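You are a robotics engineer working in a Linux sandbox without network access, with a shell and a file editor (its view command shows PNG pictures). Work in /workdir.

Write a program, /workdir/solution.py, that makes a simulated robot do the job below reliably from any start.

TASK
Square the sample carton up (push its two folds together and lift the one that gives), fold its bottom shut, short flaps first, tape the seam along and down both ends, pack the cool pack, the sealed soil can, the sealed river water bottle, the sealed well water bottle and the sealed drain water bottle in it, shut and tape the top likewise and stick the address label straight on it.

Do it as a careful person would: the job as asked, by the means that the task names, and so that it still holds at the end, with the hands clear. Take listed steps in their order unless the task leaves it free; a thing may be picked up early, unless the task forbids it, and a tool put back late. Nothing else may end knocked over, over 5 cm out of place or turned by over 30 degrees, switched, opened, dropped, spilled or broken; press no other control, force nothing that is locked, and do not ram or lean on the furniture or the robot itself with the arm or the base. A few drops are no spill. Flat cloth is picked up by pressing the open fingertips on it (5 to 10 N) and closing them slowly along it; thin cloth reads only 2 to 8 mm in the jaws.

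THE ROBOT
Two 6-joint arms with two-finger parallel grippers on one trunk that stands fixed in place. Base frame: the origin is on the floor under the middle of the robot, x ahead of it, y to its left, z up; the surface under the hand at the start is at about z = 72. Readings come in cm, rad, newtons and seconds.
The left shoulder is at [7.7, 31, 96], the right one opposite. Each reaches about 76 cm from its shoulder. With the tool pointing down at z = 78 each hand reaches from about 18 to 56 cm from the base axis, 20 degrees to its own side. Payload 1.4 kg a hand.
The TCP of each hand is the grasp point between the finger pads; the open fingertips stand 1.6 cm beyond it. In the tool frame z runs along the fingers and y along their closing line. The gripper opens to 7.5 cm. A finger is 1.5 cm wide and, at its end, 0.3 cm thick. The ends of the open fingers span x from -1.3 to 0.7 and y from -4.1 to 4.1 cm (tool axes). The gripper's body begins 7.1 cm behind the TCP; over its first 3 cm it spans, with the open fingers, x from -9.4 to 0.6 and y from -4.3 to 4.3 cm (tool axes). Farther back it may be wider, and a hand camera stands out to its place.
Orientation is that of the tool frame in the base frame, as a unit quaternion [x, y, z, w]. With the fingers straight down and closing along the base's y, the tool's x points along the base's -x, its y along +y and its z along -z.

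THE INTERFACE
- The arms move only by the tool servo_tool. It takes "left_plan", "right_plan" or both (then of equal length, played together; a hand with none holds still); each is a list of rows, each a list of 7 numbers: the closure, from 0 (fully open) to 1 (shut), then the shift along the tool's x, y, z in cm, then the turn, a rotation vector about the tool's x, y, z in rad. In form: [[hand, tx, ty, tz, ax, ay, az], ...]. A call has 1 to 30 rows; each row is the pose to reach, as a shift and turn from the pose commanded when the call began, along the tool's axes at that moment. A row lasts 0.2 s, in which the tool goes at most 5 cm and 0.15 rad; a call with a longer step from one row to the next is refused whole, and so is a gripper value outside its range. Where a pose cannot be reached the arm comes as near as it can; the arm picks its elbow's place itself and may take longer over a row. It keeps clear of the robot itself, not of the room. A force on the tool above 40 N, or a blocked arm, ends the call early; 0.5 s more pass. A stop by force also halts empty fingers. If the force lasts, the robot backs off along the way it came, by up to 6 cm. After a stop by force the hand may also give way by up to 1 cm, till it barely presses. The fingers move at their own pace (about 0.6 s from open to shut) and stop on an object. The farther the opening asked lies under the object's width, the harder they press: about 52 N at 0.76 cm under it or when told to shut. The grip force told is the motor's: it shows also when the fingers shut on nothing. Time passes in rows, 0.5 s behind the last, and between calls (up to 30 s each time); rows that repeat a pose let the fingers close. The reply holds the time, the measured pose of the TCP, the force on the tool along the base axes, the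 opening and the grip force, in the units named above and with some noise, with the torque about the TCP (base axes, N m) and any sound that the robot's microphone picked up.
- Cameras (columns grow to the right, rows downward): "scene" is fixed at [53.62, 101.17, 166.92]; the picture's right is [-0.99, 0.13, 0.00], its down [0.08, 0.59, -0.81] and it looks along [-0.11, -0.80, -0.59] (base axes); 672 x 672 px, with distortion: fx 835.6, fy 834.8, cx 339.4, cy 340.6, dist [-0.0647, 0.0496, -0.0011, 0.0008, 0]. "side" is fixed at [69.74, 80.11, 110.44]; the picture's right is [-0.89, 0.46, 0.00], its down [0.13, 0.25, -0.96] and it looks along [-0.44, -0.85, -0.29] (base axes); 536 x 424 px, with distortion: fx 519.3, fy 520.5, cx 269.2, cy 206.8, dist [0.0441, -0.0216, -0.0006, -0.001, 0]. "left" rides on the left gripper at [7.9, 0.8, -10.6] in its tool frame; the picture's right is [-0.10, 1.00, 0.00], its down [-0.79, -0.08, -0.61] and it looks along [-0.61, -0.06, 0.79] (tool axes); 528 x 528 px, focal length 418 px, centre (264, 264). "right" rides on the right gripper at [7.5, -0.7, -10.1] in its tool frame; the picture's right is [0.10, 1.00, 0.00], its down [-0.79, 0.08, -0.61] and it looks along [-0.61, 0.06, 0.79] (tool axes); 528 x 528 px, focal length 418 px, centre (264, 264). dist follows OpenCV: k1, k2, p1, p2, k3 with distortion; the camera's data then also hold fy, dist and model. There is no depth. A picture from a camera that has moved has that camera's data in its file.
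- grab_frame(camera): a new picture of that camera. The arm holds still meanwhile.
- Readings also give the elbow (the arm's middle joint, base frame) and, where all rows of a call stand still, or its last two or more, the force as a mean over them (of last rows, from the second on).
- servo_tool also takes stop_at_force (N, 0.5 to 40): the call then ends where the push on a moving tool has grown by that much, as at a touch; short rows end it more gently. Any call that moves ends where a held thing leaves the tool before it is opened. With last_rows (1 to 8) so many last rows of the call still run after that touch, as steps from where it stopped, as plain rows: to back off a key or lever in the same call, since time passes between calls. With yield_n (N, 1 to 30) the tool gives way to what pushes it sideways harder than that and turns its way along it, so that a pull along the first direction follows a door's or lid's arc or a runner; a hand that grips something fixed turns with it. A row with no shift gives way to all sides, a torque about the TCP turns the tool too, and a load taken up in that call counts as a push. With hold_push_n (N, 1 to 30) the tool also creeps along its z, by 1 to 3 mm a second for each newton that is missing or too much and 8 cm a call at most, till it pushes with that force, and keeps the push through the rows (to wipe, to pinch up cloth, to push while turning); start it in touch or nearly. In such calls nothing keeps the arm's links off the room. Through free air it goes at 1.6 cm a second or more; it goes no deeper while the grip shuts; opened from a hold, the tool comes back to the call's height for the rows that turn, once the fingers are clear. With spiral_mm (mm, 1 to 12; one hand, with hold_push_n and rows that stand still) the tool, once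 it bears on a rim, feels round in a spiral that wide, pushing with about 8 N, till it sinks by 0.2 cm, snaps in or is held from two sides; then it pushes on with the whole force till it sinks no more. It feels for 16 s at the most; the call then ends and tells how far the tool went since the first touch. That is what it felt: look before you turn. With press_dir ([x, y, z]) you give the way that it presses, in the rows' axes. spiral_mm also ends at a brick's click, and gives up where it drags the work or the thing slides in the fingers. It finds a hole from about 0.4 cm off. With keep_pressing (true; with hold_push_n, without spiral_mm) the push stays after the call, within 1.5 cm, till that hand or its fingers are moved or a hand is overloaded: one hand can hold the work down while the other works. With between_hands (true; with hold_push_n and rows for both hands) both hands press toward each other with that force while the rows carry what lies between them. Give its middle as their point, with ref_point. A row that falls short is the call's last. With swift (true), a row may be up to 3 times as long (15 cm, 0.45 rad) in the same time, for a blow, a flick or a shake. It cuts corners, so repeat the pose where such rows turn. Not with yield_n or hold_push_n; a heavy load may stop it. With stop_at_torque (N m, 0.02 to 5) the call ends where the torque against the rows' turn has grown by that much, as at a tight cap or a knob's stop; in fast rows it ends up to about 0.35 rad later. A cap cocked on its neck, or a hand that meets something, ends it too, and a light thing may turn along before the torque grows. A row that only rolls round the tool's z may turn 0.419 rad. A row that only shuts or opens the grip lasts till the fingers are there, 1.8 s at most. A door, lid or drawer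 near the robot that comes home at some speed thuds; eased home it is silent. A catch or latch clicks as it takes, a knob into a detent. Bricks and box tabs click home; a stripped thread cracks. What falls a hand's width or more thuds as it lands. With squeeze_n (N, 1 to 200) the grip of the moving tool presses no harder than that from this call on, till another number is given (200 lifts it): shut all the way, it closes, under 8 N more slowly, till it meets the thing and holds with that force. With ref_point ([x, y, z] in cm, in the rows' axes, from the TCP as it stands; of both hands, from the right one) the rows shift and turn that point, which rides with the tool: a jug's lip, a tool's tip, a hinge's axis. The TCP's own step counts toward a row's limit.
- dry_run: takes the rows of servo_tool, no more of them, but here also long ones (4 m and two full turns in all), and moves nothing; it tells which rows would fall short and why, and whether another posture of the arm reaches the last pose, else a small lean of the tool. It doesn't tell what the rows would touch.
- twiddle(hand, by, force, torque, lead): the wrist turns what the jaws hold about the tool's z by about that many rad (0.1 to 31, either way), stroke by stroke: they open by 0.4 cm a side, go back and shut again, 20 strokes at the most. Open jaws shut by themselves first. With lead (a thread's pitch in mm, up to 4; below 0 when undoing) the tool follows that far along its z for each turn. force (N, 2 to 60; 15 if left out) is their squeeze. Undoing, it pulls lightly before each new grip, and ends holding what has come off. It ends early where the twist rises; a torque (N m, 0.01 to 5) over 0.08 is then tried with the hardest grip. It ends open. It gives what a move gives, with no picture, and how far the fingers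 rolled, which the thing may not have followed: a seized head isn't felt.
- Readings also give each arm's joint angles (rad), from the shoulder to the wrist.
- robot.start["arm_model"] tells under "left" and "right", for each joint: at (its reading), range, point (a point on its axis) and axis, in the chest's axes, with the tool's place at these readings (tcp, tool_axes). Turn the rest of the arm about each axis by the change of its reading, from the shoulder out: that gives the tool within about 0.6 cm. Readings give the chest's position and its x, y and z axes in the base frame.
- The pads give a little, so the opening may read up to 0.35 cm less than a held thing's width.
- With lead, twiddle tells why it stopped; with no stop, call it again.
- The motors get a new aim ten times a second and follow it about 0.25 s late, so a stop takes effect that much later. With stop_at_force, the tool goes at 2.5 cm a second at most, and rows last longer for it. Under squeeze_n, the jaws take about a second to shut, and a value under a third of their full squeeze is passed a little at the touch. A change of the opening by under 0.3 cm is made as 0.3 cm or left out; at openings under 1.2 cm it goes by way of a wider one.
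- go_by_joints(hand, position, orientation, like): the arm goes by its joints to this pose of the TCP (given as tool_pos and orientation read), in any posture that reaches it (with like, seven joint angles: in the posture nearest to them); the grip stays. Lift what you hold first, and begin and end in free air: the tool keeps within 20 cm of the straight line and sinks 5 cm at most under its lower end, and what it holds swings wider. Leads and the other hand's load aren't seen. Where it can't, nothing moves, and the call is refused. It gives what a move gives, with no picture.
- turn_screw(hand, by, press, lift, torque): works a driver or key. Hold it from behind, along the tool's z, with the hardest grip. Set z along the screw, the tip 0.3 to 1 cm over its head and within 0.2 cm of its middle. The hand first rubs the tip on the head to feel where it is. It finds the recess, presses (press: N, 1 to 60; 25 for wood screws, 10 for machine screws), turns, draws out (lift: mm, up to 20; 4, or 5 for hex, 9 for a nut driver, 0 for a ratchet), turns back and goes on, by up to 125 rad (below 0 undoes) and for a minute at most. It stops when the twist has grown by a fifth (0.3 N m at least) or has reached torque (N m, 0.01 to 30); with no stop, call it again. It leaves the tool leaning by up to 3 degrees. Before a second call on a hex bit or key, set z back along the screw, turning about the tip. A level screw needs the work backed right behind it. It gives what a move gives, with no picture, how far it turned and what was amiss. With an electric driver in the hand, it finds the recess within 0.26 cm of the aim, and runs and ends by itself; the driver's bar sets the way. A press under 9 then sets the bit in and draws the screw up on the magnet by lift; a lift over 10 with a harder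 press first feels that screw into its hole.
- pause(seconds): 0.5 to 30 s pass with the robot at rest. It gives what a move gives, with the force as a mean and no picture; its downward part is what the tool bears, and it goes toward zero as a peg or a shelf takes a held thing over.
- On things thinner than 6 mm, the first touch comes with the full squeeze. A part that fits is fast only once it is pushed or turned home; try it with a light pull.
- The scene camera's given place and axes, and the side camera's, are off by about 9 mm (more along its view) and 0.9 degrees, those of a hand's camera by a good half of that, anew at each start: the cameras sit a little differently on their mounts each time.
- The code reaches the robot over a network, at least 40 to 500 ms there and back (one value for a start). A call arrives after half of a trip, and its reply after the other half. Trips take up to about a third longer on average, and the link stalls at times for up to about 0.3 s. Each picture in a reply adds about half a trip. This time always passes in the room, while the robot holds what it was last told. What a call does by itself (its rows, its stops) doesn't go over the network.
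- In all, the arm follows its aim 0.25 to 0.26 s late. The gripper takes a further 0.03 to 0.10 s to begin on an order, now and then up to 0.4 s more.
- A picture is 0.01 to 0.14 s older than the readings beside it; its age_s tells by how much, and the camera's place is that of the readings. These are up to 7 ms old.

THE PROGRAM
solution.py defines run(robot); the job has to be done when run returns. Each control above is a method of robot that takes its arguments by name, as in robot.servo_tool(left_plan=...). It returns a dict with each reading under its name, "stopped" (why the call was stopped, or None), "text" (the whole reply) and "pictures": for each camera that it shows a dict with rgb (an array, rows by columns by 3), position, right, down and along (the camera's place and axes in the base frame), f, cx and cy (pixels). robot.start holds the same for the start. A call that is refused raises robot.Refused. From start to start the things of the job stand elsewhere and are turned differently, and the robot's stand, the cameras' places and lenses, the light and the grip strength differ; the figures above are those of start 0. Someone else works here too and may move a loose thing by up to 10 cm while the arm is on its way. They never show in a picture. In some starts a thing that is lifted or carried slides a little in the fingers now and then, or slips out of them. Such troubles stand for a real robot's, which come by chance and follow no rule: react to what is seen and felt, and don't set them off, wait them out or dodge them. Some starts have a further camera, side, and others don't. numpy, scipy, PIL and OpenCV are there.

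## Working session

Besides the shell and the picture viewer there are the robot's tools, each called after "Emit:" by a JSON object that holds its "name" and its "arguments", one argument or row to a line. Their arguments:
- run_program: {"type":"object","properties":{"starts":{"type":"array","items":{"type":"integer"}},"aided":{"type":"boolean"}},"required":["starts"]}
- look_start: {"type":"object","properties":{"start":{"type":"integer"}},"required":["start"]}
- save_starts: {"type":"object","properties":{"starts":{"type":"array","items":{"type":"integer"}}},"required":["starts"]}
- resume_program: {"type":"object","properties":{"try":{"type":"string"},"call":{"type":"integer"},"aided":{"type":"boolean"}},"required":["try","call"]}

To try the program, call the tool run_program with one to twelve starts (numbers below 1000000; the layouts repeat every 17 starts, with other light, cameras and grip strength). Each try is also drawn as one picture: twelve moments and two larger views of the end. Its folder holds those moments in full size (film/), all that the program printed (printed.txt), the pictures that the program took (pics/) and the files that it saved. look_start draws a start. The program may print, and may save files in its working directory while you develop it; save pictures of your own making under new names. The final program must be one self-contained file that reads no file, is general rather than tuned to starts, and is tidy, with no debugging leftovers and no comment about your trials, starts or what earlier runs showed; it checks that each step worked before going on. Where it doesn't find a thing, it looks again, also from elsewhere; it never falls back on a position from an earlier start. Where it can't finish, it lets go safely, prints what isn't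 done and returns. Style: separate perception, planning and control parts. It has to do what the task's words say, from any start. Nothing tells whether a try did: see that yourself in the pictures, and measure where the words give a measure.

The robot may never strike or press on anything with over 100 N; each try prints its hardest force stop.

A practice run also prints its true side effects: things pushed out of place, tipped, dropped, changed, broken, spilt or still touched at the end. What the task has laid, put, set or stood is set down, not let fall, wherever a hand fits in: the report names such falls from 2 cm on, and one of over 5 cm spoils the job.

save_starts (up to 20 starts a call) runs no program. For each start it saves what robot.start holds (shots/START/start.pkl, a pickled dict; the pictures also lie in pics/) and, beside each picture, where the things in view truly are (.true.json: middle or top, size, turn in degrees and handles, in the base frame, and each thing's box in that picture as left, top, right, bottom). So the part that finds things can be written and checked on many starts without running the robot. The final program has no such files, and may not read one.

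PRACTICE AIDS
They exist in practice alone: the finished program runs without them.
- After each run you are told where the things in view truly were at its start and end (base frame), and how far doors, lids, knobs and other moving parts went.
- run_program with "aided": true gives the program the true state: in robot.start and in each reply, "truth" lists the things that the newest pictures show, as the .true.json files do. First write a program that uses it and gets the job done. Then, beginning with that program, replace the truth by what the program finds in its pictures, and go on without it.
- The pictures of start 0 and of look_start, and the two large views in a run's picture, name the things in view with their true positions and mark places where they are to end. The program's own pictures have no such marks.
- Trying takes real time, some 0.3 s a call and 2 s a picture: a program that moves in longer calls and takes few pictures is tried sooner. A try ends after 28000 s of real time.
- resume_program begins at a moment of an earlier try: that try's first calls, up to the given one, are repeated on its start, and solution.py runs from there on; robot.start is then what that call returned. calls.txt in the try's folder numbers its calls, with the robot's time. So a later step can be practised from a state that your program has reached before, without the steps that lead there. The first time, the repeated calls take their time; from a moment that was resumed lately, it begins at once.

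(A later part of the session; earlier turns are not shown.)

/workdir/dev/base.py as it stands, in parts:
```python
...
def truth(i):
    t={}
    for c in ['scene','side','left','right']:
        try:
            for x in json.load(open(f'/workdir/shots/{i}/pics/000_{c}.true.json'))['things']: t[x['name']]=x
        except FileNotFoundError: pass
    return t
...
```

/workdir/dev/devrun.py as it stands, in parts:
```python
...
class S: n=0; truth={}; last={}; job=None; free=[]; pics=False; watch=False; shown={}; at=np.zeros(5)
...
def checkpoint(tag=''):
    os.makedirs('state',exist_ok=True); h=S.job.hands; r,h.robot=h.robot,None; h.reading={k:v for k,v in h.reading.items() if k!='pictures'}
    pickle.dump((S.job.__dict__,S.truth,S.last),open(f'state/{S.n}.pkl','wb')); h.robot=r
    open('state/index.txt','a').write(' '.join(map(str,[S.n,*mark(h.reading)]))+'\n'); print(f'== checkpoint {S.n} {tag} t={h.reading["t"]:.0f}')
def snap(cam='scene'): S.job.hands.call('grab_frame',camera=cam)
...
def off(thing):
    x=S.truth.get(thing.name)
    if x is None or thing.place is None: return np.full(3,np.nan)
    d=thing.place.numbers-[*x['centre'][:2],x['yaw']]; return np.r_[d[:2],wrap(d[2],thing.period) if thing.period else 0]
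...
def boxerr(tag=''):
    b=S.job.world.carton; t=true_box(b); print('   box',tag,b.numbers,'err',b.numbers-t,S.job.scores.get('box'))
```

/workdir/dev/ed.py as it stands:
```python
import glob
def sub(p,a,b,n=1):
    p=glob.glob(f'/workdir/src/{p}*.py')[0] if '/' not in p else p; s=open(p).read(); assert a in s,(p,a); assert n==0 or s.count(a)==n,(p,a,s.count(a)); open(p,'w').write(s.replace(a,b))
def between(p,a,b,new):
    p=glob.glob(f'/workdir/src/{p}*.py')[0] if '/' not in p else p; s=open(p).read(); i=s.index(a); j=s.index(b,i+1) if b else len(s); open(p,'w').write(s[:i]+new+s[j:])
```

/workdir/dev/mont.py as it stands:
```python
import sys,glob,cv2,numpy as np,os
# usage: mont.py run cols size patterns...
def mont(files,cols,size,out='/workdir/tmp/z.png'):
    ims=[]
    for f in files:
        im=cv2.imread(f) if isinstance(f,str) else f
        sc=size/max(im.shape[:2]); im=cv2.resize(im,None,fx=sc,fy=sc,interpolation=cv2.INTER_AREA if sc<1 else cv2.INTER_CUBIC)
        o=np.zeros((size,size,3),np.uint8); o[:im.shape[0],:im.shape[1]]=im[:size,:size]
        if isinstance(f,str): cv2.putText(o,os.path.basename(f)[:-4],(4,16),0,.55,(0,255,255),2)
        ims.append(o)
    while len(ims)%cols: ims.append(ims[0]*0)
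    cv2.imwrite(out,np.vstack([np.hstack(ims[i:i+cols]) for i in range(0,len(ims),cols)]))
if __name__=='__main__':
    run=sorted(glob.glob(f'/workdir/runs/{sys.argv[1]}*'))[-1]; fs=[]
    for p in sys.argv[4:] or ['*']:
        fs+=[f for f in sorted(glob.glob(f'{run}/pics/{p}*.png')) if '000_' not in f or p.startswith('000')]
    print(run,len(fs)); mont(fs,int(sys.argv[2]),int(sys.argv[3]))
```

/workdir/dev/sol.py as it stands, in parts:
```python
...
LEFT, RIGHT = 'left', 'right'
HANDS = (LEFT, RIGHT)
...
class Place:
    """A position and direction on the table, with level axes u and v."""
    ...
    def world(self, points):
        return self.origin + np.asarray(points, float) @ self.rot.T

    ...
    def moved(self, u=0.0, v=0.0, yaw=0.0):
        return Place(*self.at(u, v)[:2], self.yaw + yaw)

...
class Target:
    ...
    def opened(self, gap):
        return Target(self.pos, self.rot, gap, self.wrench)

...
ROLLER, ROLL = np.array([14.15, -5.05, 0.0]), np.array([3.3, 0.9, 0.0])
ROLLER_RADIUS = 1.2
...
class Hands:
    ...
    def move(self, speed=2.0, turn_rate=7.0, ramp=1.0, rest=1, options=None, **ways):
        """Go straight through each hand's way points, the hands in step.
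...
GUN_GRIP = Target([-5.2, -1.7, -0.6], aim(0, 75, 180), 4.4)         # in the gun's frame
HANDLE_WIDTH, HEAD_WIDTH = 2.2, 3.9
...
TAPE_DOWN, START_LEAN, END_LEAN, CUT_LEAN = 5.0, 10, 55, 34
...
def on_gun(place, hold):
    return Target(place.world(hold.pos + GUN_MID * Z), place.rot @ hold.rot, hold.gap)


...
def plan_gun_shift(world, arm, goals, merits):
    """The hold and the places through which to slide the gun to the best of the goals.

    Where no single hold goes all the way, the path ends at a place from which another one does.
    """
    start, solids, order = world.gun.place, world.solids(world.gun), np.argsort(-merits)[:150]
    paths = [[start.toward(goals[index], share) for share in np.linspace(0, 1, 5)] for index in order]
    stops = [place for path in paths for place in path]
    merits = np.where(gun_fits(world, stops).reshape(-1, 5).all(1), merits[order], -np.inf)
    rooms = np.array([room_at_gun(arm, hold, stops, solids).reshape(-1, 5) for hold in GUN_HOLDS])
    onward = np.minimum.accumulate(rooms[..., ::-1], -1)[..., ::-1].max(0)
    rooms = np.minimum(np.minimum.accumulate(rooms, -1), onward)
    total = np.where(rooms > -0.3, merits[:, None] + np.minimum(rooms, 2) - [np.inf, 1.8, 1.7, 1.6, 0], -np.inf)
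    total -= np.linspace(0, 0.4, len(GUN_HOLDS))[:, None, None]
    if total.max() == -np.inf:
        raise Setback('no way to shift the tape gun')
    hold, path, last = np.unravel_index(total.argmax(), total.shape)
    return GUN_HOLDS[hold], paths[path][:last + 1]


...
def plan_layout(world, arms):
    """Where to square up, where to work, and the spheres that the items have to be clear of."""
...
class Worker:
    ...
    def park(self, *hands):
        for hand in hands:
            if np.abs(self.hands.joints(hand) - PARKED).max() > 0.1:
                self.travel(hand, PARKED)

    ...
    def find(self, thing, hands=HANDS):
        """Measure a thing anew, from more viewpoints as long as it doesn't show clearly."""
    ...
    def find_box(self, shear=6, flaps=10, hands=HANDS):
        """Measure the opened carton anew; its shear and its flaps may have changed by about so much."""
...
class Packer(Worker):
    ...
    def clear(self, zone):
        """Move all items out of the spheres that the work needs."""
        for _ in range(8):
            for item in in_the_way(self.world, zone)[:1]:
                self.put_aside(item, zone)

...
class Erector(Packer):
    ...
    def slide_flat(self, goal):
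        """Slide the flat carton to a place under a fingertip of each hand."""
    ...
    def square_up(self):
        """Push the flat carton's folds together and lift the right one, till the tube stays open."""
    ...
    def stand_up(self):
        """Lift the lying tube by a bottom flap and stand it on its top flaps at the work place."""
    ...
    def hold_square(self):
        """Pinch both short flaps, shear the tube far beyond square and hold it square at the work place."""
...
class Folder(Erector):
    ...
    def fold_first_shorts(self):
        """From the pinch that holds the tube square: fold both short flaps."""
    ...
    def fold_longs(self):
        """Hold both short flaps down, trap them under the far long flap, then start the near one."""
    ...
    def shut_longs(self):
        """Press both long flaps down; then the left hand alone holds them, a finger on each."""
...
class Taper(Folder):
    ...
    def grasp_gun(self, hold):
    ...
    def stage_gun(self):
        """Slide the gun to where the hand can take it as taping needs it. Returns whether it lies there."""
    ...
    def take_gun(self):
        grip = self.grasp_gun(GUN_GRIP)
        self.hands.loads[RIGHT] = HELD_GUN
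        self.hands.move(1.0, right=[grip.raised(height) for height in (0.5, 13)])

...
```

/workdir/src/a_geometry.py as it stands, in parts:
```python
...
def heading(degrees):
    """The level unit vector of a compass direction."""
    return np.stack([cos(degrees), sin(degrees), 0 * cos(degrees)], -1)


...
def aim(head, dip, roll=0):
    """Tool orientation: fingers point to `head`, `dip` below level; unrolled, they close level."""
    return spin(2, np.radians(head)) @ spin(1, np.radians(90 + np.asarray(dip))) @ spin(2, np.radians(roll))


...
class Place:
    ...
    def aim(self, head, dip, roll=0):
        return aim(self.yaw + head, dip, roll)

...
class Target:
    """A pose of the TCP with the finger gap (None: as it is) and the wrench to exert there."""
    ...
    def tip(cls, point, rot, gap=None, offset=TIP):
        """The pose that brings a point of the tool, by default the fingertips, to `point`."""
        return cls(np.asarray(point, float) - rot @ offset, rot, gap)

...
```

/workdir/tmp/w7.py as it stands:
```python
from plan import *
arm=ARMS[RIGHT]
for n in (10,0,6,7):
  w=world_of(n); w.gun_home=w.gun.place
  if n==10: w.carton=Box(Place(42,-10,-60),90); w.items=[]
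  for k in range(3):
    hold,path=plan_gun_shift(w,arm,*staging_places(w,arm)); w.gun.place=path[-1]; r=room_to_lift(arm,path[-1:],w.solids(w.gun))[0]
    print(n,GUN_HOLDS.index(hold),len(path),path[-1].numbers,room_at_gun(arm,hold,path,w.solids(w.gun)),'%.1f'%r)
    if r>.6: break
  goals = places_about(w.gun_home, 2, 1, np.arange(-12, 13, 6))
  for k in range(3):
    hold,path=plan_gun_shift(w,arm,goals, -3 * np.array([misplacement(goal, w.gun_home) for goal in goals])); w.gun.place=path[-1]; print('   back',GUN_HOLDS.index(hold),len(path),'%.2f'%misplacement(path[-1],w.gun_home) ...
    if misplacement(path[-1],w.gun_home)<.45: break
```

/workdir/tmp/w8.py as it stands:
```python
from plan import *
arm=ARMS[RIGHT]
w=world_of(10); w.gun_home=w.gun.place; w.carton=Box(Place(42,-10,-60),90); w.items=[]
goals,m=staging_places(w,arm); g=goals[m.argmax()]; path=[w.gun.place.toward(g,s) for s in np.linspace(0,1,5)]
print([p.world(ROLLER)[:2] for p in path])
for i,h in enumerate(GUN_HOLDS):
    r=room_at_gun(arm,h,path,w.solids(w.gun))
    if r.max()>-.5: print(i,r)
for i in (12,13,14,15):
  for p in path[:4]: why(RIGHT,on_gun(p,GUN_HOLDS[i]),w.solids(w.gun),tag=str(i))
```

```bash
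cd /workdir/dev; python3 - <<'EOF'
from ed import *
sub('g_gun',"rooms > -0.3, merits","rooms > -0.8, merits")
EOF
cat > todo_main.py <<'EOF'
from devrun import *
def step(j,name,fn):
    if name in j.did: return
    fn(); j.did.append(name); checkpoint(name)
def things(j): print('   off',*[f'{t.name[:5]}{off(t)}' for t in j.world.things() if isinstance(t,Thing)])
def main(j):
    w=j.world
    if not hasattr(j,'did'): j.did=['survey'] if w.table else []; w.packed=[]; w.items[0].reach=3.2; [setattr(i,'reach',0) for i in w.items[1:]]; j.__dict__.pop('pictures',0); w.gun_home=None; j.work=None
    step(j,'survey',j.survey)
    def gun(): print('staged',j.stage_gun(),w.gun.place.numbers,w.gun_home.numbers); things(j)
    step(j,'gun',gun)
    def plan(): j.flat,j.work,j.zone=plan_layout(w,j.arms); print('F',j.flat.moved(8).numbers,'W',j.work.numbers); j.clear(j.zone); j.park(*HANDS); snap(); things(j)
    step(j,'clear',plan)
    def slide(): j.slide_flat(j.flat); things(j); print(j.scores['carton'])
    step(j,'slide',slide)
    def square(): S.watch=True; j.square_up(); j.find_box(15,3); boxerr()
    step(j,'square',square)
    def stand(): j.stand_up(); j.find_box(15,8); boxerr()
    step(j,'stand',stand)
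    def hold(): j.hold_square(); snap(); boxerr()
    step(j,'hold',hold)
    S.watch=True
    def shorts(): j.fold_first_shorts(); j.find_box(4,10); boxerr()
    step(j,'shorts',shorts)
    def longs(): j.fold_longs(); j.find_box(2,10); boxerr()
    step(j,'longs',longs)
    def gun2(): print('staged',j.stage_gun(),w.gun.place.numbers); things(j)
    step(j,'gun2',gun2)
    def shut(): j.shut_longs(); snap(); j.find_box(2,2,(RIGHT,)); boxerr()
    step(j,'shut',shut)
    def take(): j.take_gun(); snap(); things(j)
    step(j,'take',take)
EOF
cp todo_main.py todo.py; ./build; cd ../tmp; python3 w7.py
```

```text
10 12 5 [  23.3  -37.4 -110. ] [ 0.9  0.3 -0.6 -0.7 -0.7] 1.5
   back 14 5 0.40 [0.9 0.9 1.  0.9 1.1]
0 13 5 [  2.4 -54.1 -12.5] [3.8 3.3 3.  2.8 2.7] 3.0
   back 13 5 0.00 [2.7 2.8 3.  3.3 3.8]
6 16 5 [ 26.5 -46.7 -95. ] [2.7 2.2 2.9 3.6 2. ] 2.4
   back 16 5 0.00 [2.  3.6 2.9 2.2 2.7]
7 0 5 [ 44.  -37.8  40. ] [5.8 5.8 5.8 5.8 5.8] 3.1
   back 0 5 0.00 [5.8 5.8 5.8 5.8 5.8]
```

Emit:
{"name": "resume_program", "arguments": {
  "try": "054_start0",
  "call": 43,
  "aided": true
}}

```text
start 0: the program ran to its end; ended at 134 s after 11 calls; force stops 0; side effects: pk gun was pushed out of place; picture: runs/072_start0/film.png
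truly, at the start (base frame, cm): sample carton middle [33.1, -17.5, 72.2], turned -135.0 degrees; cool pack middle [42.3, 8.6, 73.2], turned 6.0 degrees; sample carton inside top [29.9, -14.4, 80.3], turned -135.0 degrees; sealed soil can middle [56.1, 17.0, 73.6], turned 168.0 degrees; sealed river water bottle middle [47.8, 19.6, 75.8], turned -160.0 degrees; sealed well water bottle middle [51.8, 4.6, 75.8], turned -162.0 degrees; sealed drain water bottle middle [63.6, 8.0, 75.8], turned 31.0 degrees; address label middle [61.7, -6.6, 79.5], turned -135.0 degrees; sample carton left top flap middle [41.8, -21.2, 72.8], turned to 0.0 degrees (shut 90.0, open 0.0); sample carton front top flap middle [39.5, -24.0, 72.2], turned to 0.0 degrees (shut 90.0, open 0.0); sample carton left wall middle [35.6, -15.1, 72.8], turned to 2.0 degrees (shut 90.0, open 0.0); sample carton back top flap middle [28.2, -35.3, 73.1], turned to 0.0 degrees (shut 90.0, open 0.0); sample carton left bottom flap middle [29.4, -8.9, 72.8], turned to 0.0 degrees (shut 90.0, open 0.0); sample carton back wall middle [21.8, -28.8, 73.1], turned to 178.0 degrees (shut 90.0, open 0.0); sample carton front bottom flap middle [26.6, -11.1, 72.2], turned to 0.0 degrees (shut 90.0, open 0.0); sample carton back bottom flap middle [15.3, -22.4, 73.1], turned to 0.0 degrees (shut 90.0, open 0.0)
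truly, at the end (base frame, cm): sample carton middle [33.1, -17.5, 72.2], turned -135.0 degrees; cool pack middle [42.3, 8.6, 73.2], turned 6.0 degrees; sample carton inside top [29.9, -14.4, 80.3], turned -135.0 degrees; sealed soil can middle [56.1, 17.0, 73.6], turned 168.0 degrees; sealed river water bottle middle [47.8, 19.6, 75.8], turned -160.0 degrees; sealed well water bottle middle [51.8, 4.6, 75.8], turned -162.0 degrees; sealed drain water bottle middle [63.6, 8.0, 75.8], turned 31.0 degrees; address label middle [61.7, -6.6, 79.5], turned -135.0 degrees; red tape gun middle [10.7, -48.5, 74.9], turned -89.0 degrees; carton leaflet middle [31.6, -64.1, 85.3], turned -135.0 degrees; sample carton back top flap middle [28.2, -35.3, 73.1], turned to 0.0 degrees (shut 90.0, open 0.0); sample carton back wall middle [21.8, -28.8, 73.1], turned to 178.0 degrees (shut 90.0, open 0.0); sample carton back bottom flap middle [15.3, -22.4, 73.1], turned to 0.0 degrees (shut 90.0, open 0.0); collection vial middle [-28.8, -68.1, 77.3], turned -135.0 degrees; vial carrier middle [-24.6, -83.6, 75.3], turned -132.0 degrees
truly, parts that move: sample carton left top flap turns from 90 (shut) to 0 (open) degrees: 0 at the start, 0 to 0 on the way, 0 at the end; sample carton front top flap turns from 90 (shut) to 0 (open) degrees: 0 at the start, 0 to 0 on the way, 0 at the end; sample carton left wall turns from 90 (shut) to 0 (open) degrees: 2 at the start, 2 to 2 on the way, 2 at the end; sample carton back top flap turns from 90 (shut) to 0 (open) degrees: 0 at the start, 0 to 0 on the way, 0 at the end; sample carton left bottom flap turns from 90 (shut) to 0 (open) degrees: 0 at the start, 0 to 0 on the way, 0 at the end; sample carton back wall turns from 90 (shut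) to 0 (open) degrees: 178 at the start, 178 to 178 on the way, 178 at the end; sample carton front bottom flap turns from 90 (shut) to 0 (open) degrees: 0 at the start, 0 to 0 on the way, 0 at the end; sample carton back bottom flap turns from 90 (shut) to 0 (open) degrees: 0 at the start, 0 to 0 on the way, 0 at the end
ABORT   File "/workdir/dev/sol.py", line 2601, in shift_gun
    self.grasp_gun(hold)
    ~~~~~~~~~~~~~~^^^^^^
  File "/workdir/dev/sol.py", line 2591, in grasp_gun
    raise Setback('the tape gun is not in the fingers')
sol.Setback: the tape gun is not in the fingers
```

```bash
cd /workdir; cat runs/072_start0/log.txt | cut -c1-220; ls runs/072_start0/pics; rm -f tmp/z.png; python3 dev/mont.py 072_start0 3 440
```

```text
resume (np.float64(0.03354101966249348), '/workdir/runs/054_start0/state/43.pkl', 43)
#45 look_at:2135 R 12,-55,96 e-0.1,0.1,-0.1 a0 g7.5 
#47 grasp_gun:2584 R 12,-52,86 e0.1,0.1,-0.2 a1 g6.1 
#48 grasp_gun:2584 R 12,-62,82 e-0.0,0.2,-0.1 a0 g6.1 
#51 grasp_gun:2587 R 12,-62,76 e0.4,-0.2,0.5 a2 g6.1 
#52 grasp_gun:2588 R 12,-62,76 e0.5,-0.2,0.4 a2 g6.1 
#53 grasp_gun:2589 R 12,-62,76 e-0.0,0.3,-0.2 a1 g0.0 
ABORT   File "/workdir/dev/sol.py", line 2601, in shift_gun
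    self.grasp_gun(hold)
    ~~~~~~~~~~~~~~^^^^^^
  File "/workdir/dev/sol.py", line 2591, in grasp_gun
    raise Setback('the tape gun is not in the fingers')
sol.Setback: the tape gun is not in the fingers

== checkpoint 54 end t=134
059_scene.json
059_scene.png
060_scene.json
060_scene.png
063_right.json
063_right.png
067_scene.json
067_scene.png
068_right.json
068_right.png
072_scene.json
072_scene.png
/workdir/runs/072_start0 6
```

View /workdir/tmp/z.png

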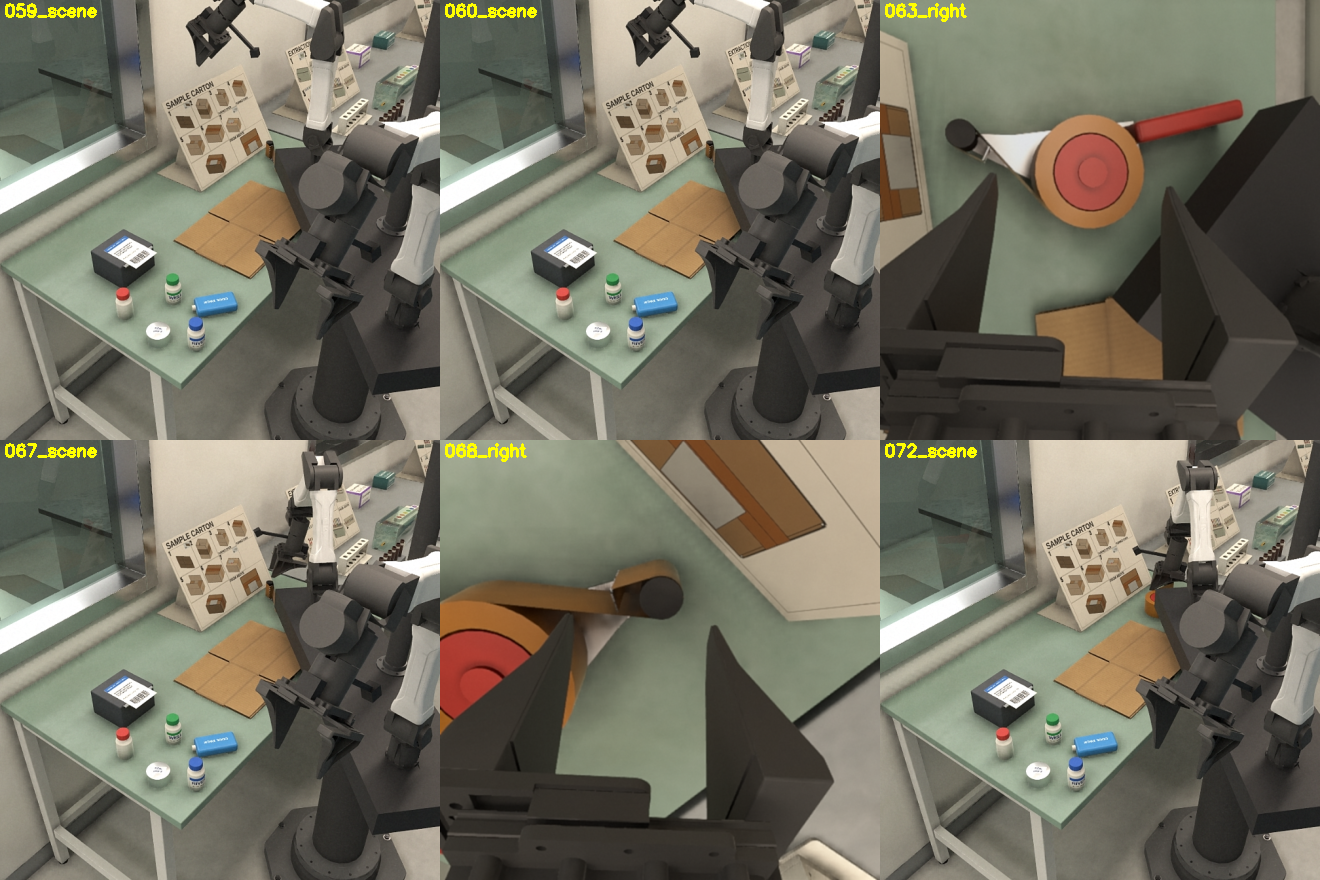

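```bash
cd /workdir/tmp; cat st.py; cat > h1.py <<'EOF'
from plan import *
import json
from PIL import Image
a=cv2.imread('/workdir/runs/072_start0/pics/063_right.png')[110:260,60:240]; b=cv2.imread('/workdir/runs/072_start0/pics/068_right.png')[120:270,140:320]
cv2.imwrite('z.png',np.hstack([cv2.resize(x,None,fx=4,fy=4,interpolation=cv2.INTER_CUBIC) for x in (a,b)]))
EOF
rm -f z.png; python3 h1.py; sed -n 1,75p ../src/d_perception.py
```

```text
import sys,pickle
sys.path.insert(0,'/workdir/dev')
import sol
from sol import *
np.set_printoptions(precision=1,suppress=True,linewidth=200)
def state(run,n):
    d,T,L=pickle.load(open(f'/workdir/runs/{run}/state/{n}.pkl','rb'))
    j=Job.__new__(Job); j.__dict__.update(d); return j,T
# =====================================================================================================
# Perception
# =====================================================================================================

def log_colours(rgb):
    """Per pixel: log of red over green, of blue over green, and of green."""
    logs = np.log(cv2.GaussianBlur(rgb.astype(np.float32), (0, 0), 0.8) + 4)
    return np.stack([logs[..., 0] - logs[..., 1], logs[..., 2] - logs[..., 1], logs[..., 1]], -1)


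def table_colour(colours):
    """The colour of the green table top in this picture, or None if little of it shows."""
    red, blue, light = np.moveaxis(colours, -1, 0)
    green = (np.abs(red + blue + 0.38) < 0.22) & (np.abs(red - blue) < 0.4) & (light > 4.3)
    return np.median(colours[green], 0) if green.sum() > 8000 else None


def classify(colours):
    """Classes of pixels, from colours taken relative to the table's."""
    red, blue, light = np.moveaxis(colours, -1, 0)
    violet = blue + 0.45 * red
    rules = [(RED, (red > 0.5) & (blue > -0.2)),
             (GREEN, (red < -0.24) & (blue < -0.12)),
             (BLUE, (blue > 0.36) & (violet > 0.34) & (red < 0.05)),
             (AZURE, (blue > 0.24) & (red < -0.17)),
             (CARD, (0.79 * red - 0.61 * blue > 0.23) & (blue < -0.1) & (light > -1.3)),
             (TABLE, (red + blue < 0.085) & (np.abs(red - blue) < 0.22) & (light > -0.9)),
             (DARK, light < -0.55),
             (PALE, light > 0.05)]
    return np.select([rule for _, rule in rules], [kind for kind, _ in rules], PLAIN).astype(np.uint8)


def camera_pose(data):
    left, _, right = np.linalg.svd(np.array([data['right'], data['down'], data['along']], float).T)
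    return np.array(data['position'], float), left @ right


class Picture:
    """The classes of a picture's pixels, with the camera that took it."""

    def __init__(self, name, data, classes, posture):
        self.name, self.classes = name, classes
        self.posture = posture                  # of a hand: joint readings, wrench and drag
        self.pos, self.rot = camera_pose(data)
        self.focal = np.array([data['f'], data.get('fy', data['f'])], float)
        self.centre = np.array([data['cx'], data['cy']], float)
        self.distortion = np.array(data.get('dist', np.zeros(5)), float)

    def depth(self, points):
        return (points - self.pos) @ self.rot[:, 2]

    def project(self, points):
        seen = (points - self.pos) @ self.rot
        xy = np.clip(seen[..., :2] / np.maximum(seen[..., 2:], 0.1), -3, 3)
        if self.distortion.any():
            k1, k2, p1, p2, k3 = self.distortion
            square = np.minimum((xy ** 2).sum(-1, keepdims=True), 1.2)
            xy = xy * (1 + square * (k1 + square * (k2 + square * k3)) + 2 * xy @ [[p2], [p1]]) + square * [p2, p1]
        return xy * self.focal + self.centre

    def sample(self, pixels):
        rows, columns = self.classes.shape
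        x, y = np.moveaxis(np.rint(pixels).astype(int), -1, 0)
        inside = (x >= 0) & (x < columns) & (y >= 0) & (y < rows)
        return np.where(inside, self.classes[np.clip(y, 0, rows - 1), np.clip(x, 0, columns - 1)], HIDDEN)

    def classes_at(self, points):
        return np.where(self.depth(points) > 3, self.sample(self.project(points)), HIDDEN)

    def hide(self, centres, radii, only=SEEN):
        """Mark as hidden the pixels of some classes that these spheres cover."""
        cover = np.zeros(self.classes.shape, np.uint8)
        for pixel, depth, radius in zip(self.project(centres), self.depth(centres), radii):
            if depth > radius + 0.5:
                cv2.circle(cover, tuple(int(x) for x in pixel), int(self.focal[0] * radius / depth), 1, -1)
```

View /workdir/tmp/z.png

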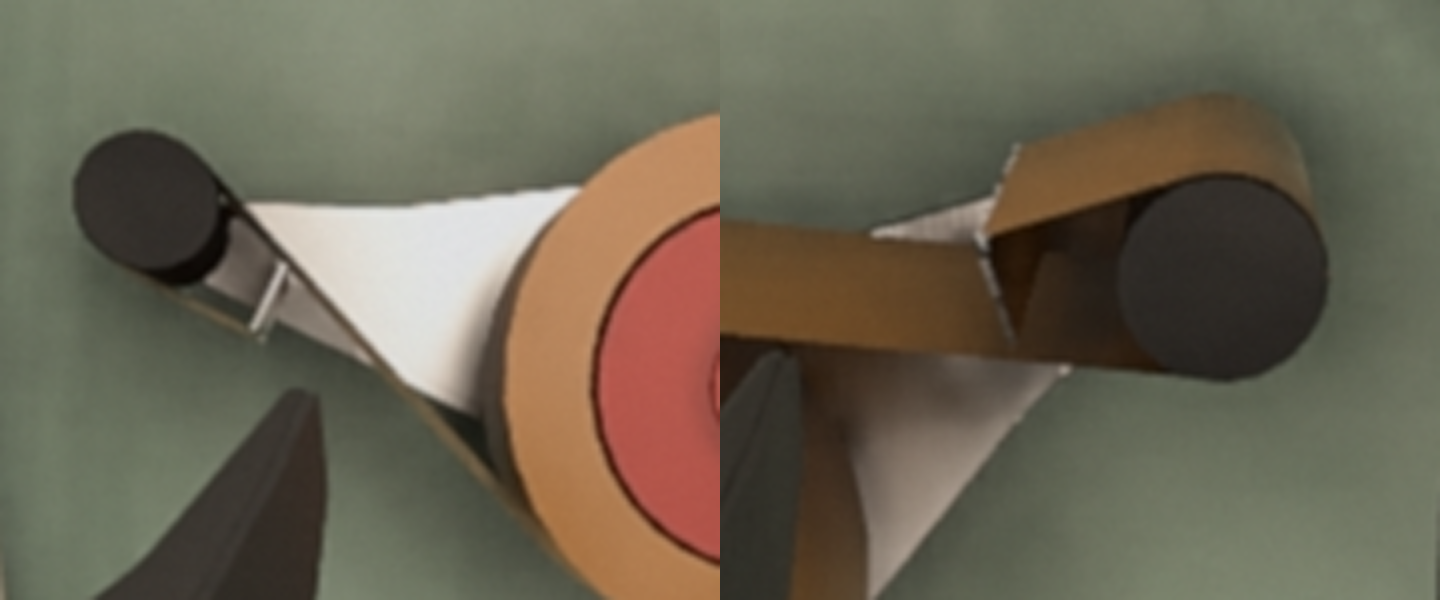

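```bash
cd /workdir/dev; grep -n "def aim" -A8 ../src/a_geometry.py | tail -12; grep -n "^HAND = " -A14 ../src/b_robot.py; python3 - <<'EOF'
from ed import *
between('f_','HANDLE_WIDTH, HEAD_WIDTH','TAPE_DOWN, START_LEAN','''HANDLE_WIDTH, BLADE_WAY = 2.2, 128
HANDLE_HOLDS = [Target(GUN_GRIP.pos, aim(head, dip, roll), HANDLE_WIDTH + 2.2)       # for sliding it on the table
                for dip in (90, 75, 60) for head in (0, 180) for roll in (0, 180)]
HEAD_HOLDS = [Target.tip(ROLLER + along * heading(BLADE_WAY) - 0.2 * Z, aim(BLADE_WAY, dip, roll), 2 * ROLLER_RADIUS + 2.2)
              for roll, along in ((0, 0.3), (180, 1.7)) for dip in (90, 80, 100, 70, 110)]
GUN_HOLDS = HANDLE_HOLDS + HEAD_HOLDS
''')
EOF
./build; cd ../tmp; python3 -c "
from plan import *
print(aim(128,90,0).T, heading(128))"; python3 w7.py; python3 w8.py | head -20
```

```text
95-
96-
--
119:    def aim(self, head, dip, roll=0):
120-        return aim(self.yaw + head, dip, roll)
121-
122-    def moved(self, u=0.0, v=0.0, yaw=0.0):
123-        return Place(*self.at(u, v)[:2], self.yaw + yaw)
124-
125-    def toward(self, other, share):
126-        step = other.numbers - self.numbers
127-        return Place(*(self.numbers + share * np.array([step[0], step[1], wrap(step[2])])))
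24:HAND = np.vstack([FINGER, FINGER * [1, -1, 1, 1], PALM])
25-HAND_SIDE = np.r_[np.ones(len(FINGER)), -np.ones(len(FINGER)), np.zeros(len(PALM))]
26-RADII = np.r_[HAND[:, 3], 3.3, 3.3, 3.5, 4.0, [3.2] * 5, 4.5, [3.3] * 4]
27-FROM_TIP = np.r_[norm(HAND[:, :3] - TIP), np.full(len(RADII) - len(HAND), 20.0)]
28-
29-BEAM = Solid([3.8, 0, 82.4], [11.9, 43.3, 2.6])
30-TRUNK = [BEAM, Solid.post(0, 0, 6.5, 0, 85), Solid.post(-3.5, 0, 2.5, 85, 170)]
31-SHOULDERS = [Solid.post(6, y, 4.5, 85, 99) for y in (30, -30)]
32-
33-
34-def hand_spheres(pos, rot, gap):
35-    local = HAND[:, :3] + np.asarray(gap, float)[..., None, None] / 2 * HAND_SIDE[:, None] * Y
36-    return pos[..., None, :] + local @ np.swapaxes(rot, -1, -2)
37-
38-
[[ 0.6 -0.8 -0. ]
 [-0.8 -0.6  0. ]
 [-0.   0.  -1. ]] [-0.6  0.8 -0. ]
10 17 4 [ 20.4 -37.2 -91.2] [0.3 0.6 2.5 0.9] -4.0
10 20 5 [ 26.8 -32.5 -87.5] [ 2.5  1.5  0.5 -0.5 -0.4] 1.4
   back 17 5 0.20 [0.2 0.4 0.7 0.6 1.2]
0 21 5 [  2.4 -54.1 -12.5] [2.4 2.5 2.5 2.6 2.8] 3.0
   back 21 5 0.00 [2.8 2.6 2.5 2.5 2.4]
6 21 5 [ 26.5 -46.7 -95. ] [3.4 2.9 2.5 2.8 3.7] 2.4
   back 21 5 0.00 [3.7 2.8 2.5 2.9 3.4]
7 0 5 [ 44.  -37.8  40. ] [5.8 5.8 5.8 5.8 5.8] 3.1
   back 0 5 0.00 [5.8 5.8 5.8 5.8 5.8]
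[array([ 20.4, -48.9]), array([ 18.9, -51.2]), array([ 17., -52.]), array([ 15.1, -51.3]), array([ 13.7, -49. ])]
1 [-4.4 -8.9 -4.7 -4.2  1. ]
2 [-4.4 -8.9 -4.7 -4.2  1. ]
5 [-10.9  -5.2  -5.4  -3.8   1.5]
6 [ -4.8 -17.4  -2.7  -4.3   0.4]
9 [-6.4 -6.5 -6.4 -3.9  0. ]
10 [-13.6 -19.5 -10.   -0.4  -0.2]
17 [ 0.3  0.6  2.5  0.9 -1.8]
18 [-1.1 -0.6  2.3  1.7 -1.4]
19 [ 0.4  1.5  1.3  0.  -2.3]
20 [-2.5 -1.9  1.8  2.5 -1. ]
21 [-1.   0.1  0.2 -0.8 -2.7]
    12 {'ik': -6.9, 'trunk': -3.1, 'all': -3.1} [ -45.   11.  152.   17.   90. -138.]
    12 {'ik': -2.0, 'trunk': -1.8, 'solids': 2.2, 'all': -1.8} [ -49.   14.  148.   19.   90. -124.]
    12 {'trunk': -0.8, 'solids': 2.6, 'all': -0.8} [ -53.   15.  146.   19.   90. -108.]
    12 {'trunk': -0.5, 'all': -0.5} [-55.  15. 146.  19.  90. -92.]
    13 {'ik': -9.0, 'trunk': -3.1, 'solids': 2.4, 'all': -3.1} [ -50.   15.  143.   29.   84. -144.]
    13 {'ik': -4.4, 'trunk': -2.2, 'solids': 2.2, 'all': -2.2} [ -56.   17.  141.   29.   82. -131.]
    13 {'ik': 0.6, 'trunk': -1.4, 'solids': 2.6, 'all': -1.4} [ -60.   17.  141.   26.   81. -116.]
    13 {'trunk': -0.8, 'all': -0.8} [ -63.   15.  144.   23.   80. -100.]
```

```bash
cd /workdir/dev; cat > todo.py <<'EOF'
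from devrun import *
def main(j):
    w=j.world; H=j.hands
    if not hasattr(j,'did'): j.did=['survey'] if w.table else []; w.packed=[]; w.items[0].reach=3.2; [setattr(i,'reach',0) for i in w.items[1:]]; j.__dict__.pop('pictures',0); w.gun_home=None; j.work=None
    j.find(w.gun,[RIGHT]); hold=GUN_HOLDS[21]; print(off(w.gun))
    def tell(tag):
        snap('right'); g=S.truth['tape gun']; P=Place(*g['centre'][:2],g['yaw']); print('  ',tag,P.numbers,'roller',P.world(ROLLER)[:2],'tape gun' in S.last)
    def about(p,a): r=p.world(ROLLER); q=Place(0,0,p.yaw+a); return Place(*(r-q.world(ROLLER))[:2],p.yaw+a)
    try: j.grasp_gun(hold)
    except Setback as e: print(e)
    tell('gripped'); p=w.gun.place
    for a in (10,20,30,40,20,10,0,-10,-20):
        H.move(0.8,3,right=on_gun(about(p,a),hold).opened(0)); tell(str(a))
EOF
./build
```

```text
(no output)
```

Emit:
{"name": "resume_program", "arguments": {
  "try": "054_start0",
  "call": 43,
  "aided": true
}}

```text
start 0: the program ran to its end; ended at 143 s after 25 calls; force stops 0; side effects: pk gun is still touched; picture: runs/073_start0/film.png
truly, at the start (base frame, cm): sample carton middle [33.1, -17.5, 72.2], turned -135.0 degrees; cool pack middle [42.3, 8.6, 73.2], turned 6.0 degrees; sample carton inside top [29.9, -14.4, 80.3], turned -135.0 degrees; sealed soil can middle [56.1, 17.0, 73.6], turned 168.0 degrees; sealed river water bottle middle [47.8, 19.6, 75.8], turned -160.0 degrees; sealed well water bottle middle [51.8, 4.6, 75.8], turned -162.0 degrees; sealed drain water bottle middle [63.6, 8.0, 75.8], turned 31.0 degrees; address label middle [61.7, -6.6, 79.5], turned -135.0 degrees; sample carton left top flap middle [41.8, -21.2, 72.8], turned to 0.0 degrees (shut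 90.0, open 0.0); sample carton front top flap middle [39.5, -24.0, 72.2], turned to 0.0 degrees (shut 90.0, open 0.0); sample carton left wall middle [35.6, -15.1, 72.8], turned to 2.0 degrees (shut 90.0, open 0.0); sample carton back top flap middle [28.2, -35.3, 73.1], turned to 0.0 degrees (shut 90.0, open 0.0); sample carton left bottom flap middle [29.4, -8.9, 72.8], turned to 0.0 degrees (shut 90.0, open 0.0); sample carton back wall middle [21.8, -28.8, 73.1], turned to 178.0 degrees (shut 90.0, open 0.0); sample carton front bottom flap middle [26.6, -11.1, 72.2], turned to 0.0 degrees (shut 90.0, open 0.0); sample carton back bottom flap middle [15.3, -22.4, 73.1], turned to 0.0 degrees (shut 90.0, open 0.0)
truly, at the end (base frame, cm): sample carton middle [33.1, -17.5, 72.2], turned -135.0 degrees; cool pack middle [42.3, 8.6, 73.2], turned 6.0 degrees; sample carton inside top [29.9, -14.4, 80.3], turned -135.0 degrees; sealed soil can middle [56.1, 17.0, 73.6], turned 168.0 degrees; sealed river water bottle middle [47.8, 19.6, 75.8], turned -160.0 degrees; sealed well water bottle middle [51.8, 4.6, 75.8], turned -162.0 degrees; sealed drain water bottle middle [63.6, 8.0, 75.8], turned 31.0 degrees; address label middle [61.7, -6.6, 79.5], turned -135.0 degrees; red tape gun middle [7.1, -53.5, 74.9], turned -41.0 degrees; carton leaflet middle [31.6, -64.1, 85.3], turned -135.0 degrees; sample carton back top flap middle [28.2, -35.3, 73.1], turned to 0.0 degrees (shut 90.0, open 0.0); sample carton back wall middle [21.8, -28.8, 73.1], turned to 178.0 degrees (shut 90.0, open 0.0); sample carton back bottom flap middle [15.3, -22.4, 73.1], turned to 0.0 degrees (shut 90.0, open 0.0); collection vial middle [-28.8, -68.1, 77.3], turned -135.0 degrees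; vial carrier middle [-24.6, -83.6, 75.3], turned -132.0 degrees
truly, parts that move: sample carton left top flap turns from 90 (shut) to 0 (open) degrees: 0 at the start, 0 to 0 on the way, 0 at the end; sample carton front top flap turns from 90 (shut) to 0 (open) degrees: 0 at the start, 0 to 0 on the way, 0 at the end; sample carton left wall turns from 90 (shut) to 0 (open) degrees: 2 at the start, 2 to 2 on the way, 2 at the end; sample carton back top flap turns from 90 (shut) to 0 (open) degrees: 0 at the start, 0 to 0 on the way, 0 at the end; sample carton left bottom flap turns from 90 (shut) to 0 (open) degrees: 0 at the start, 0 to 0 on the way, 0 at the end; sample carton back wall turns from 90 (shut) to 0 (open) degrees: 178 at the start, 178 to 178 on the way, 178 at the end; sample carton front bottom flap turns from 90 (shut) to 0 (open) degrees: 0 at the start, 0 to 0 on the way, 0 at the end; sample carton back bottom flap turns from 90 (shut) to 0 (open) degrees: 0 at the start, 0 to 0 on the way, 0 at the end
```

```bash
cd /workdir; cat runs/073_start0/log.txt | cut -c1-220; rm -f tmp/z.png; python3 dev/mont.py 073_start0 4 330 | tail -1
```

```text
resume (np.float64(0.03354101966249348), '/workdir/runs/054_start0/state/43.pkl', 43)
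#45 look_at:2136 R 12,-55,96 e-0.1,0.1,-0.1 a0 g7.5 
[-1.1  0.1  0.1]
#47 grasp_gun:2585 R 12,-61,81 e0.1,0.2,-0.2 a0 g4.6 
the tape gun is not where it was
   gripped [  4.7 -50.8 -35. ] roller [ 13.4 -63.1] True
#51 todo R 12,-61,75 e0.3,-2.0,2.4 a4 g0.1 
   10 [  1.8 -56.1 -13. ] roller [ 14.5 -64.2] True
#53 todo R 12,-61,75 e0.3,-2.3,2.4 a5 g0.1 
   20 [  0.8 -58.1  -5. ] roller [ 14.5 -64.4] True
#55 todo R 11,-62,75 e0.5,-2.6,2.5 a5 g0.1 
   30 [ -0.1 -60.9   5. ] roller [ 14.4 -64.7] True
#57 todo R 11,-62,75 e0.7,-2.8,2.5 a6 g0.1 
   40 [ -0.4 -63.5  15. ] roller [ 14.6 -64.7] True
#59 todo R 12,-61,75 e0.3,-3.4,2.5 a7 g0.1 
   20 [  0.5 -60.   -2. ] roller [ 14.5 -65.5] True
#61 todo R 12,-61,75 e0.2,-3.5,2.5 a7 g0.1 
   10 [  1.6 -57.9 -11. ] roller [ 14.5 -65.6] True
#63 todo R 12,-61,75 e0.2,-3.5,2.5 a8 g0.1 
   0 [  3.1 -56.1 -21. ] roller [ 14.5 -65.9] True
#65 todo R 13,-61,75 e0.1,-3.6,2.5 a8 g0.1 
   -10 [  4.9 -54.6 -30. ] roller [ 14.6 -66. ] True
#67 todo R 13,-61,75 e0.0,-3.7,2.5 a8 g0.1 
   -20 [  7.1 -53.5 -41. ] roller [ 14.5 -66.6] True
== checkpoint 68 end t=142
/workdir/runs/073_start0 15
```

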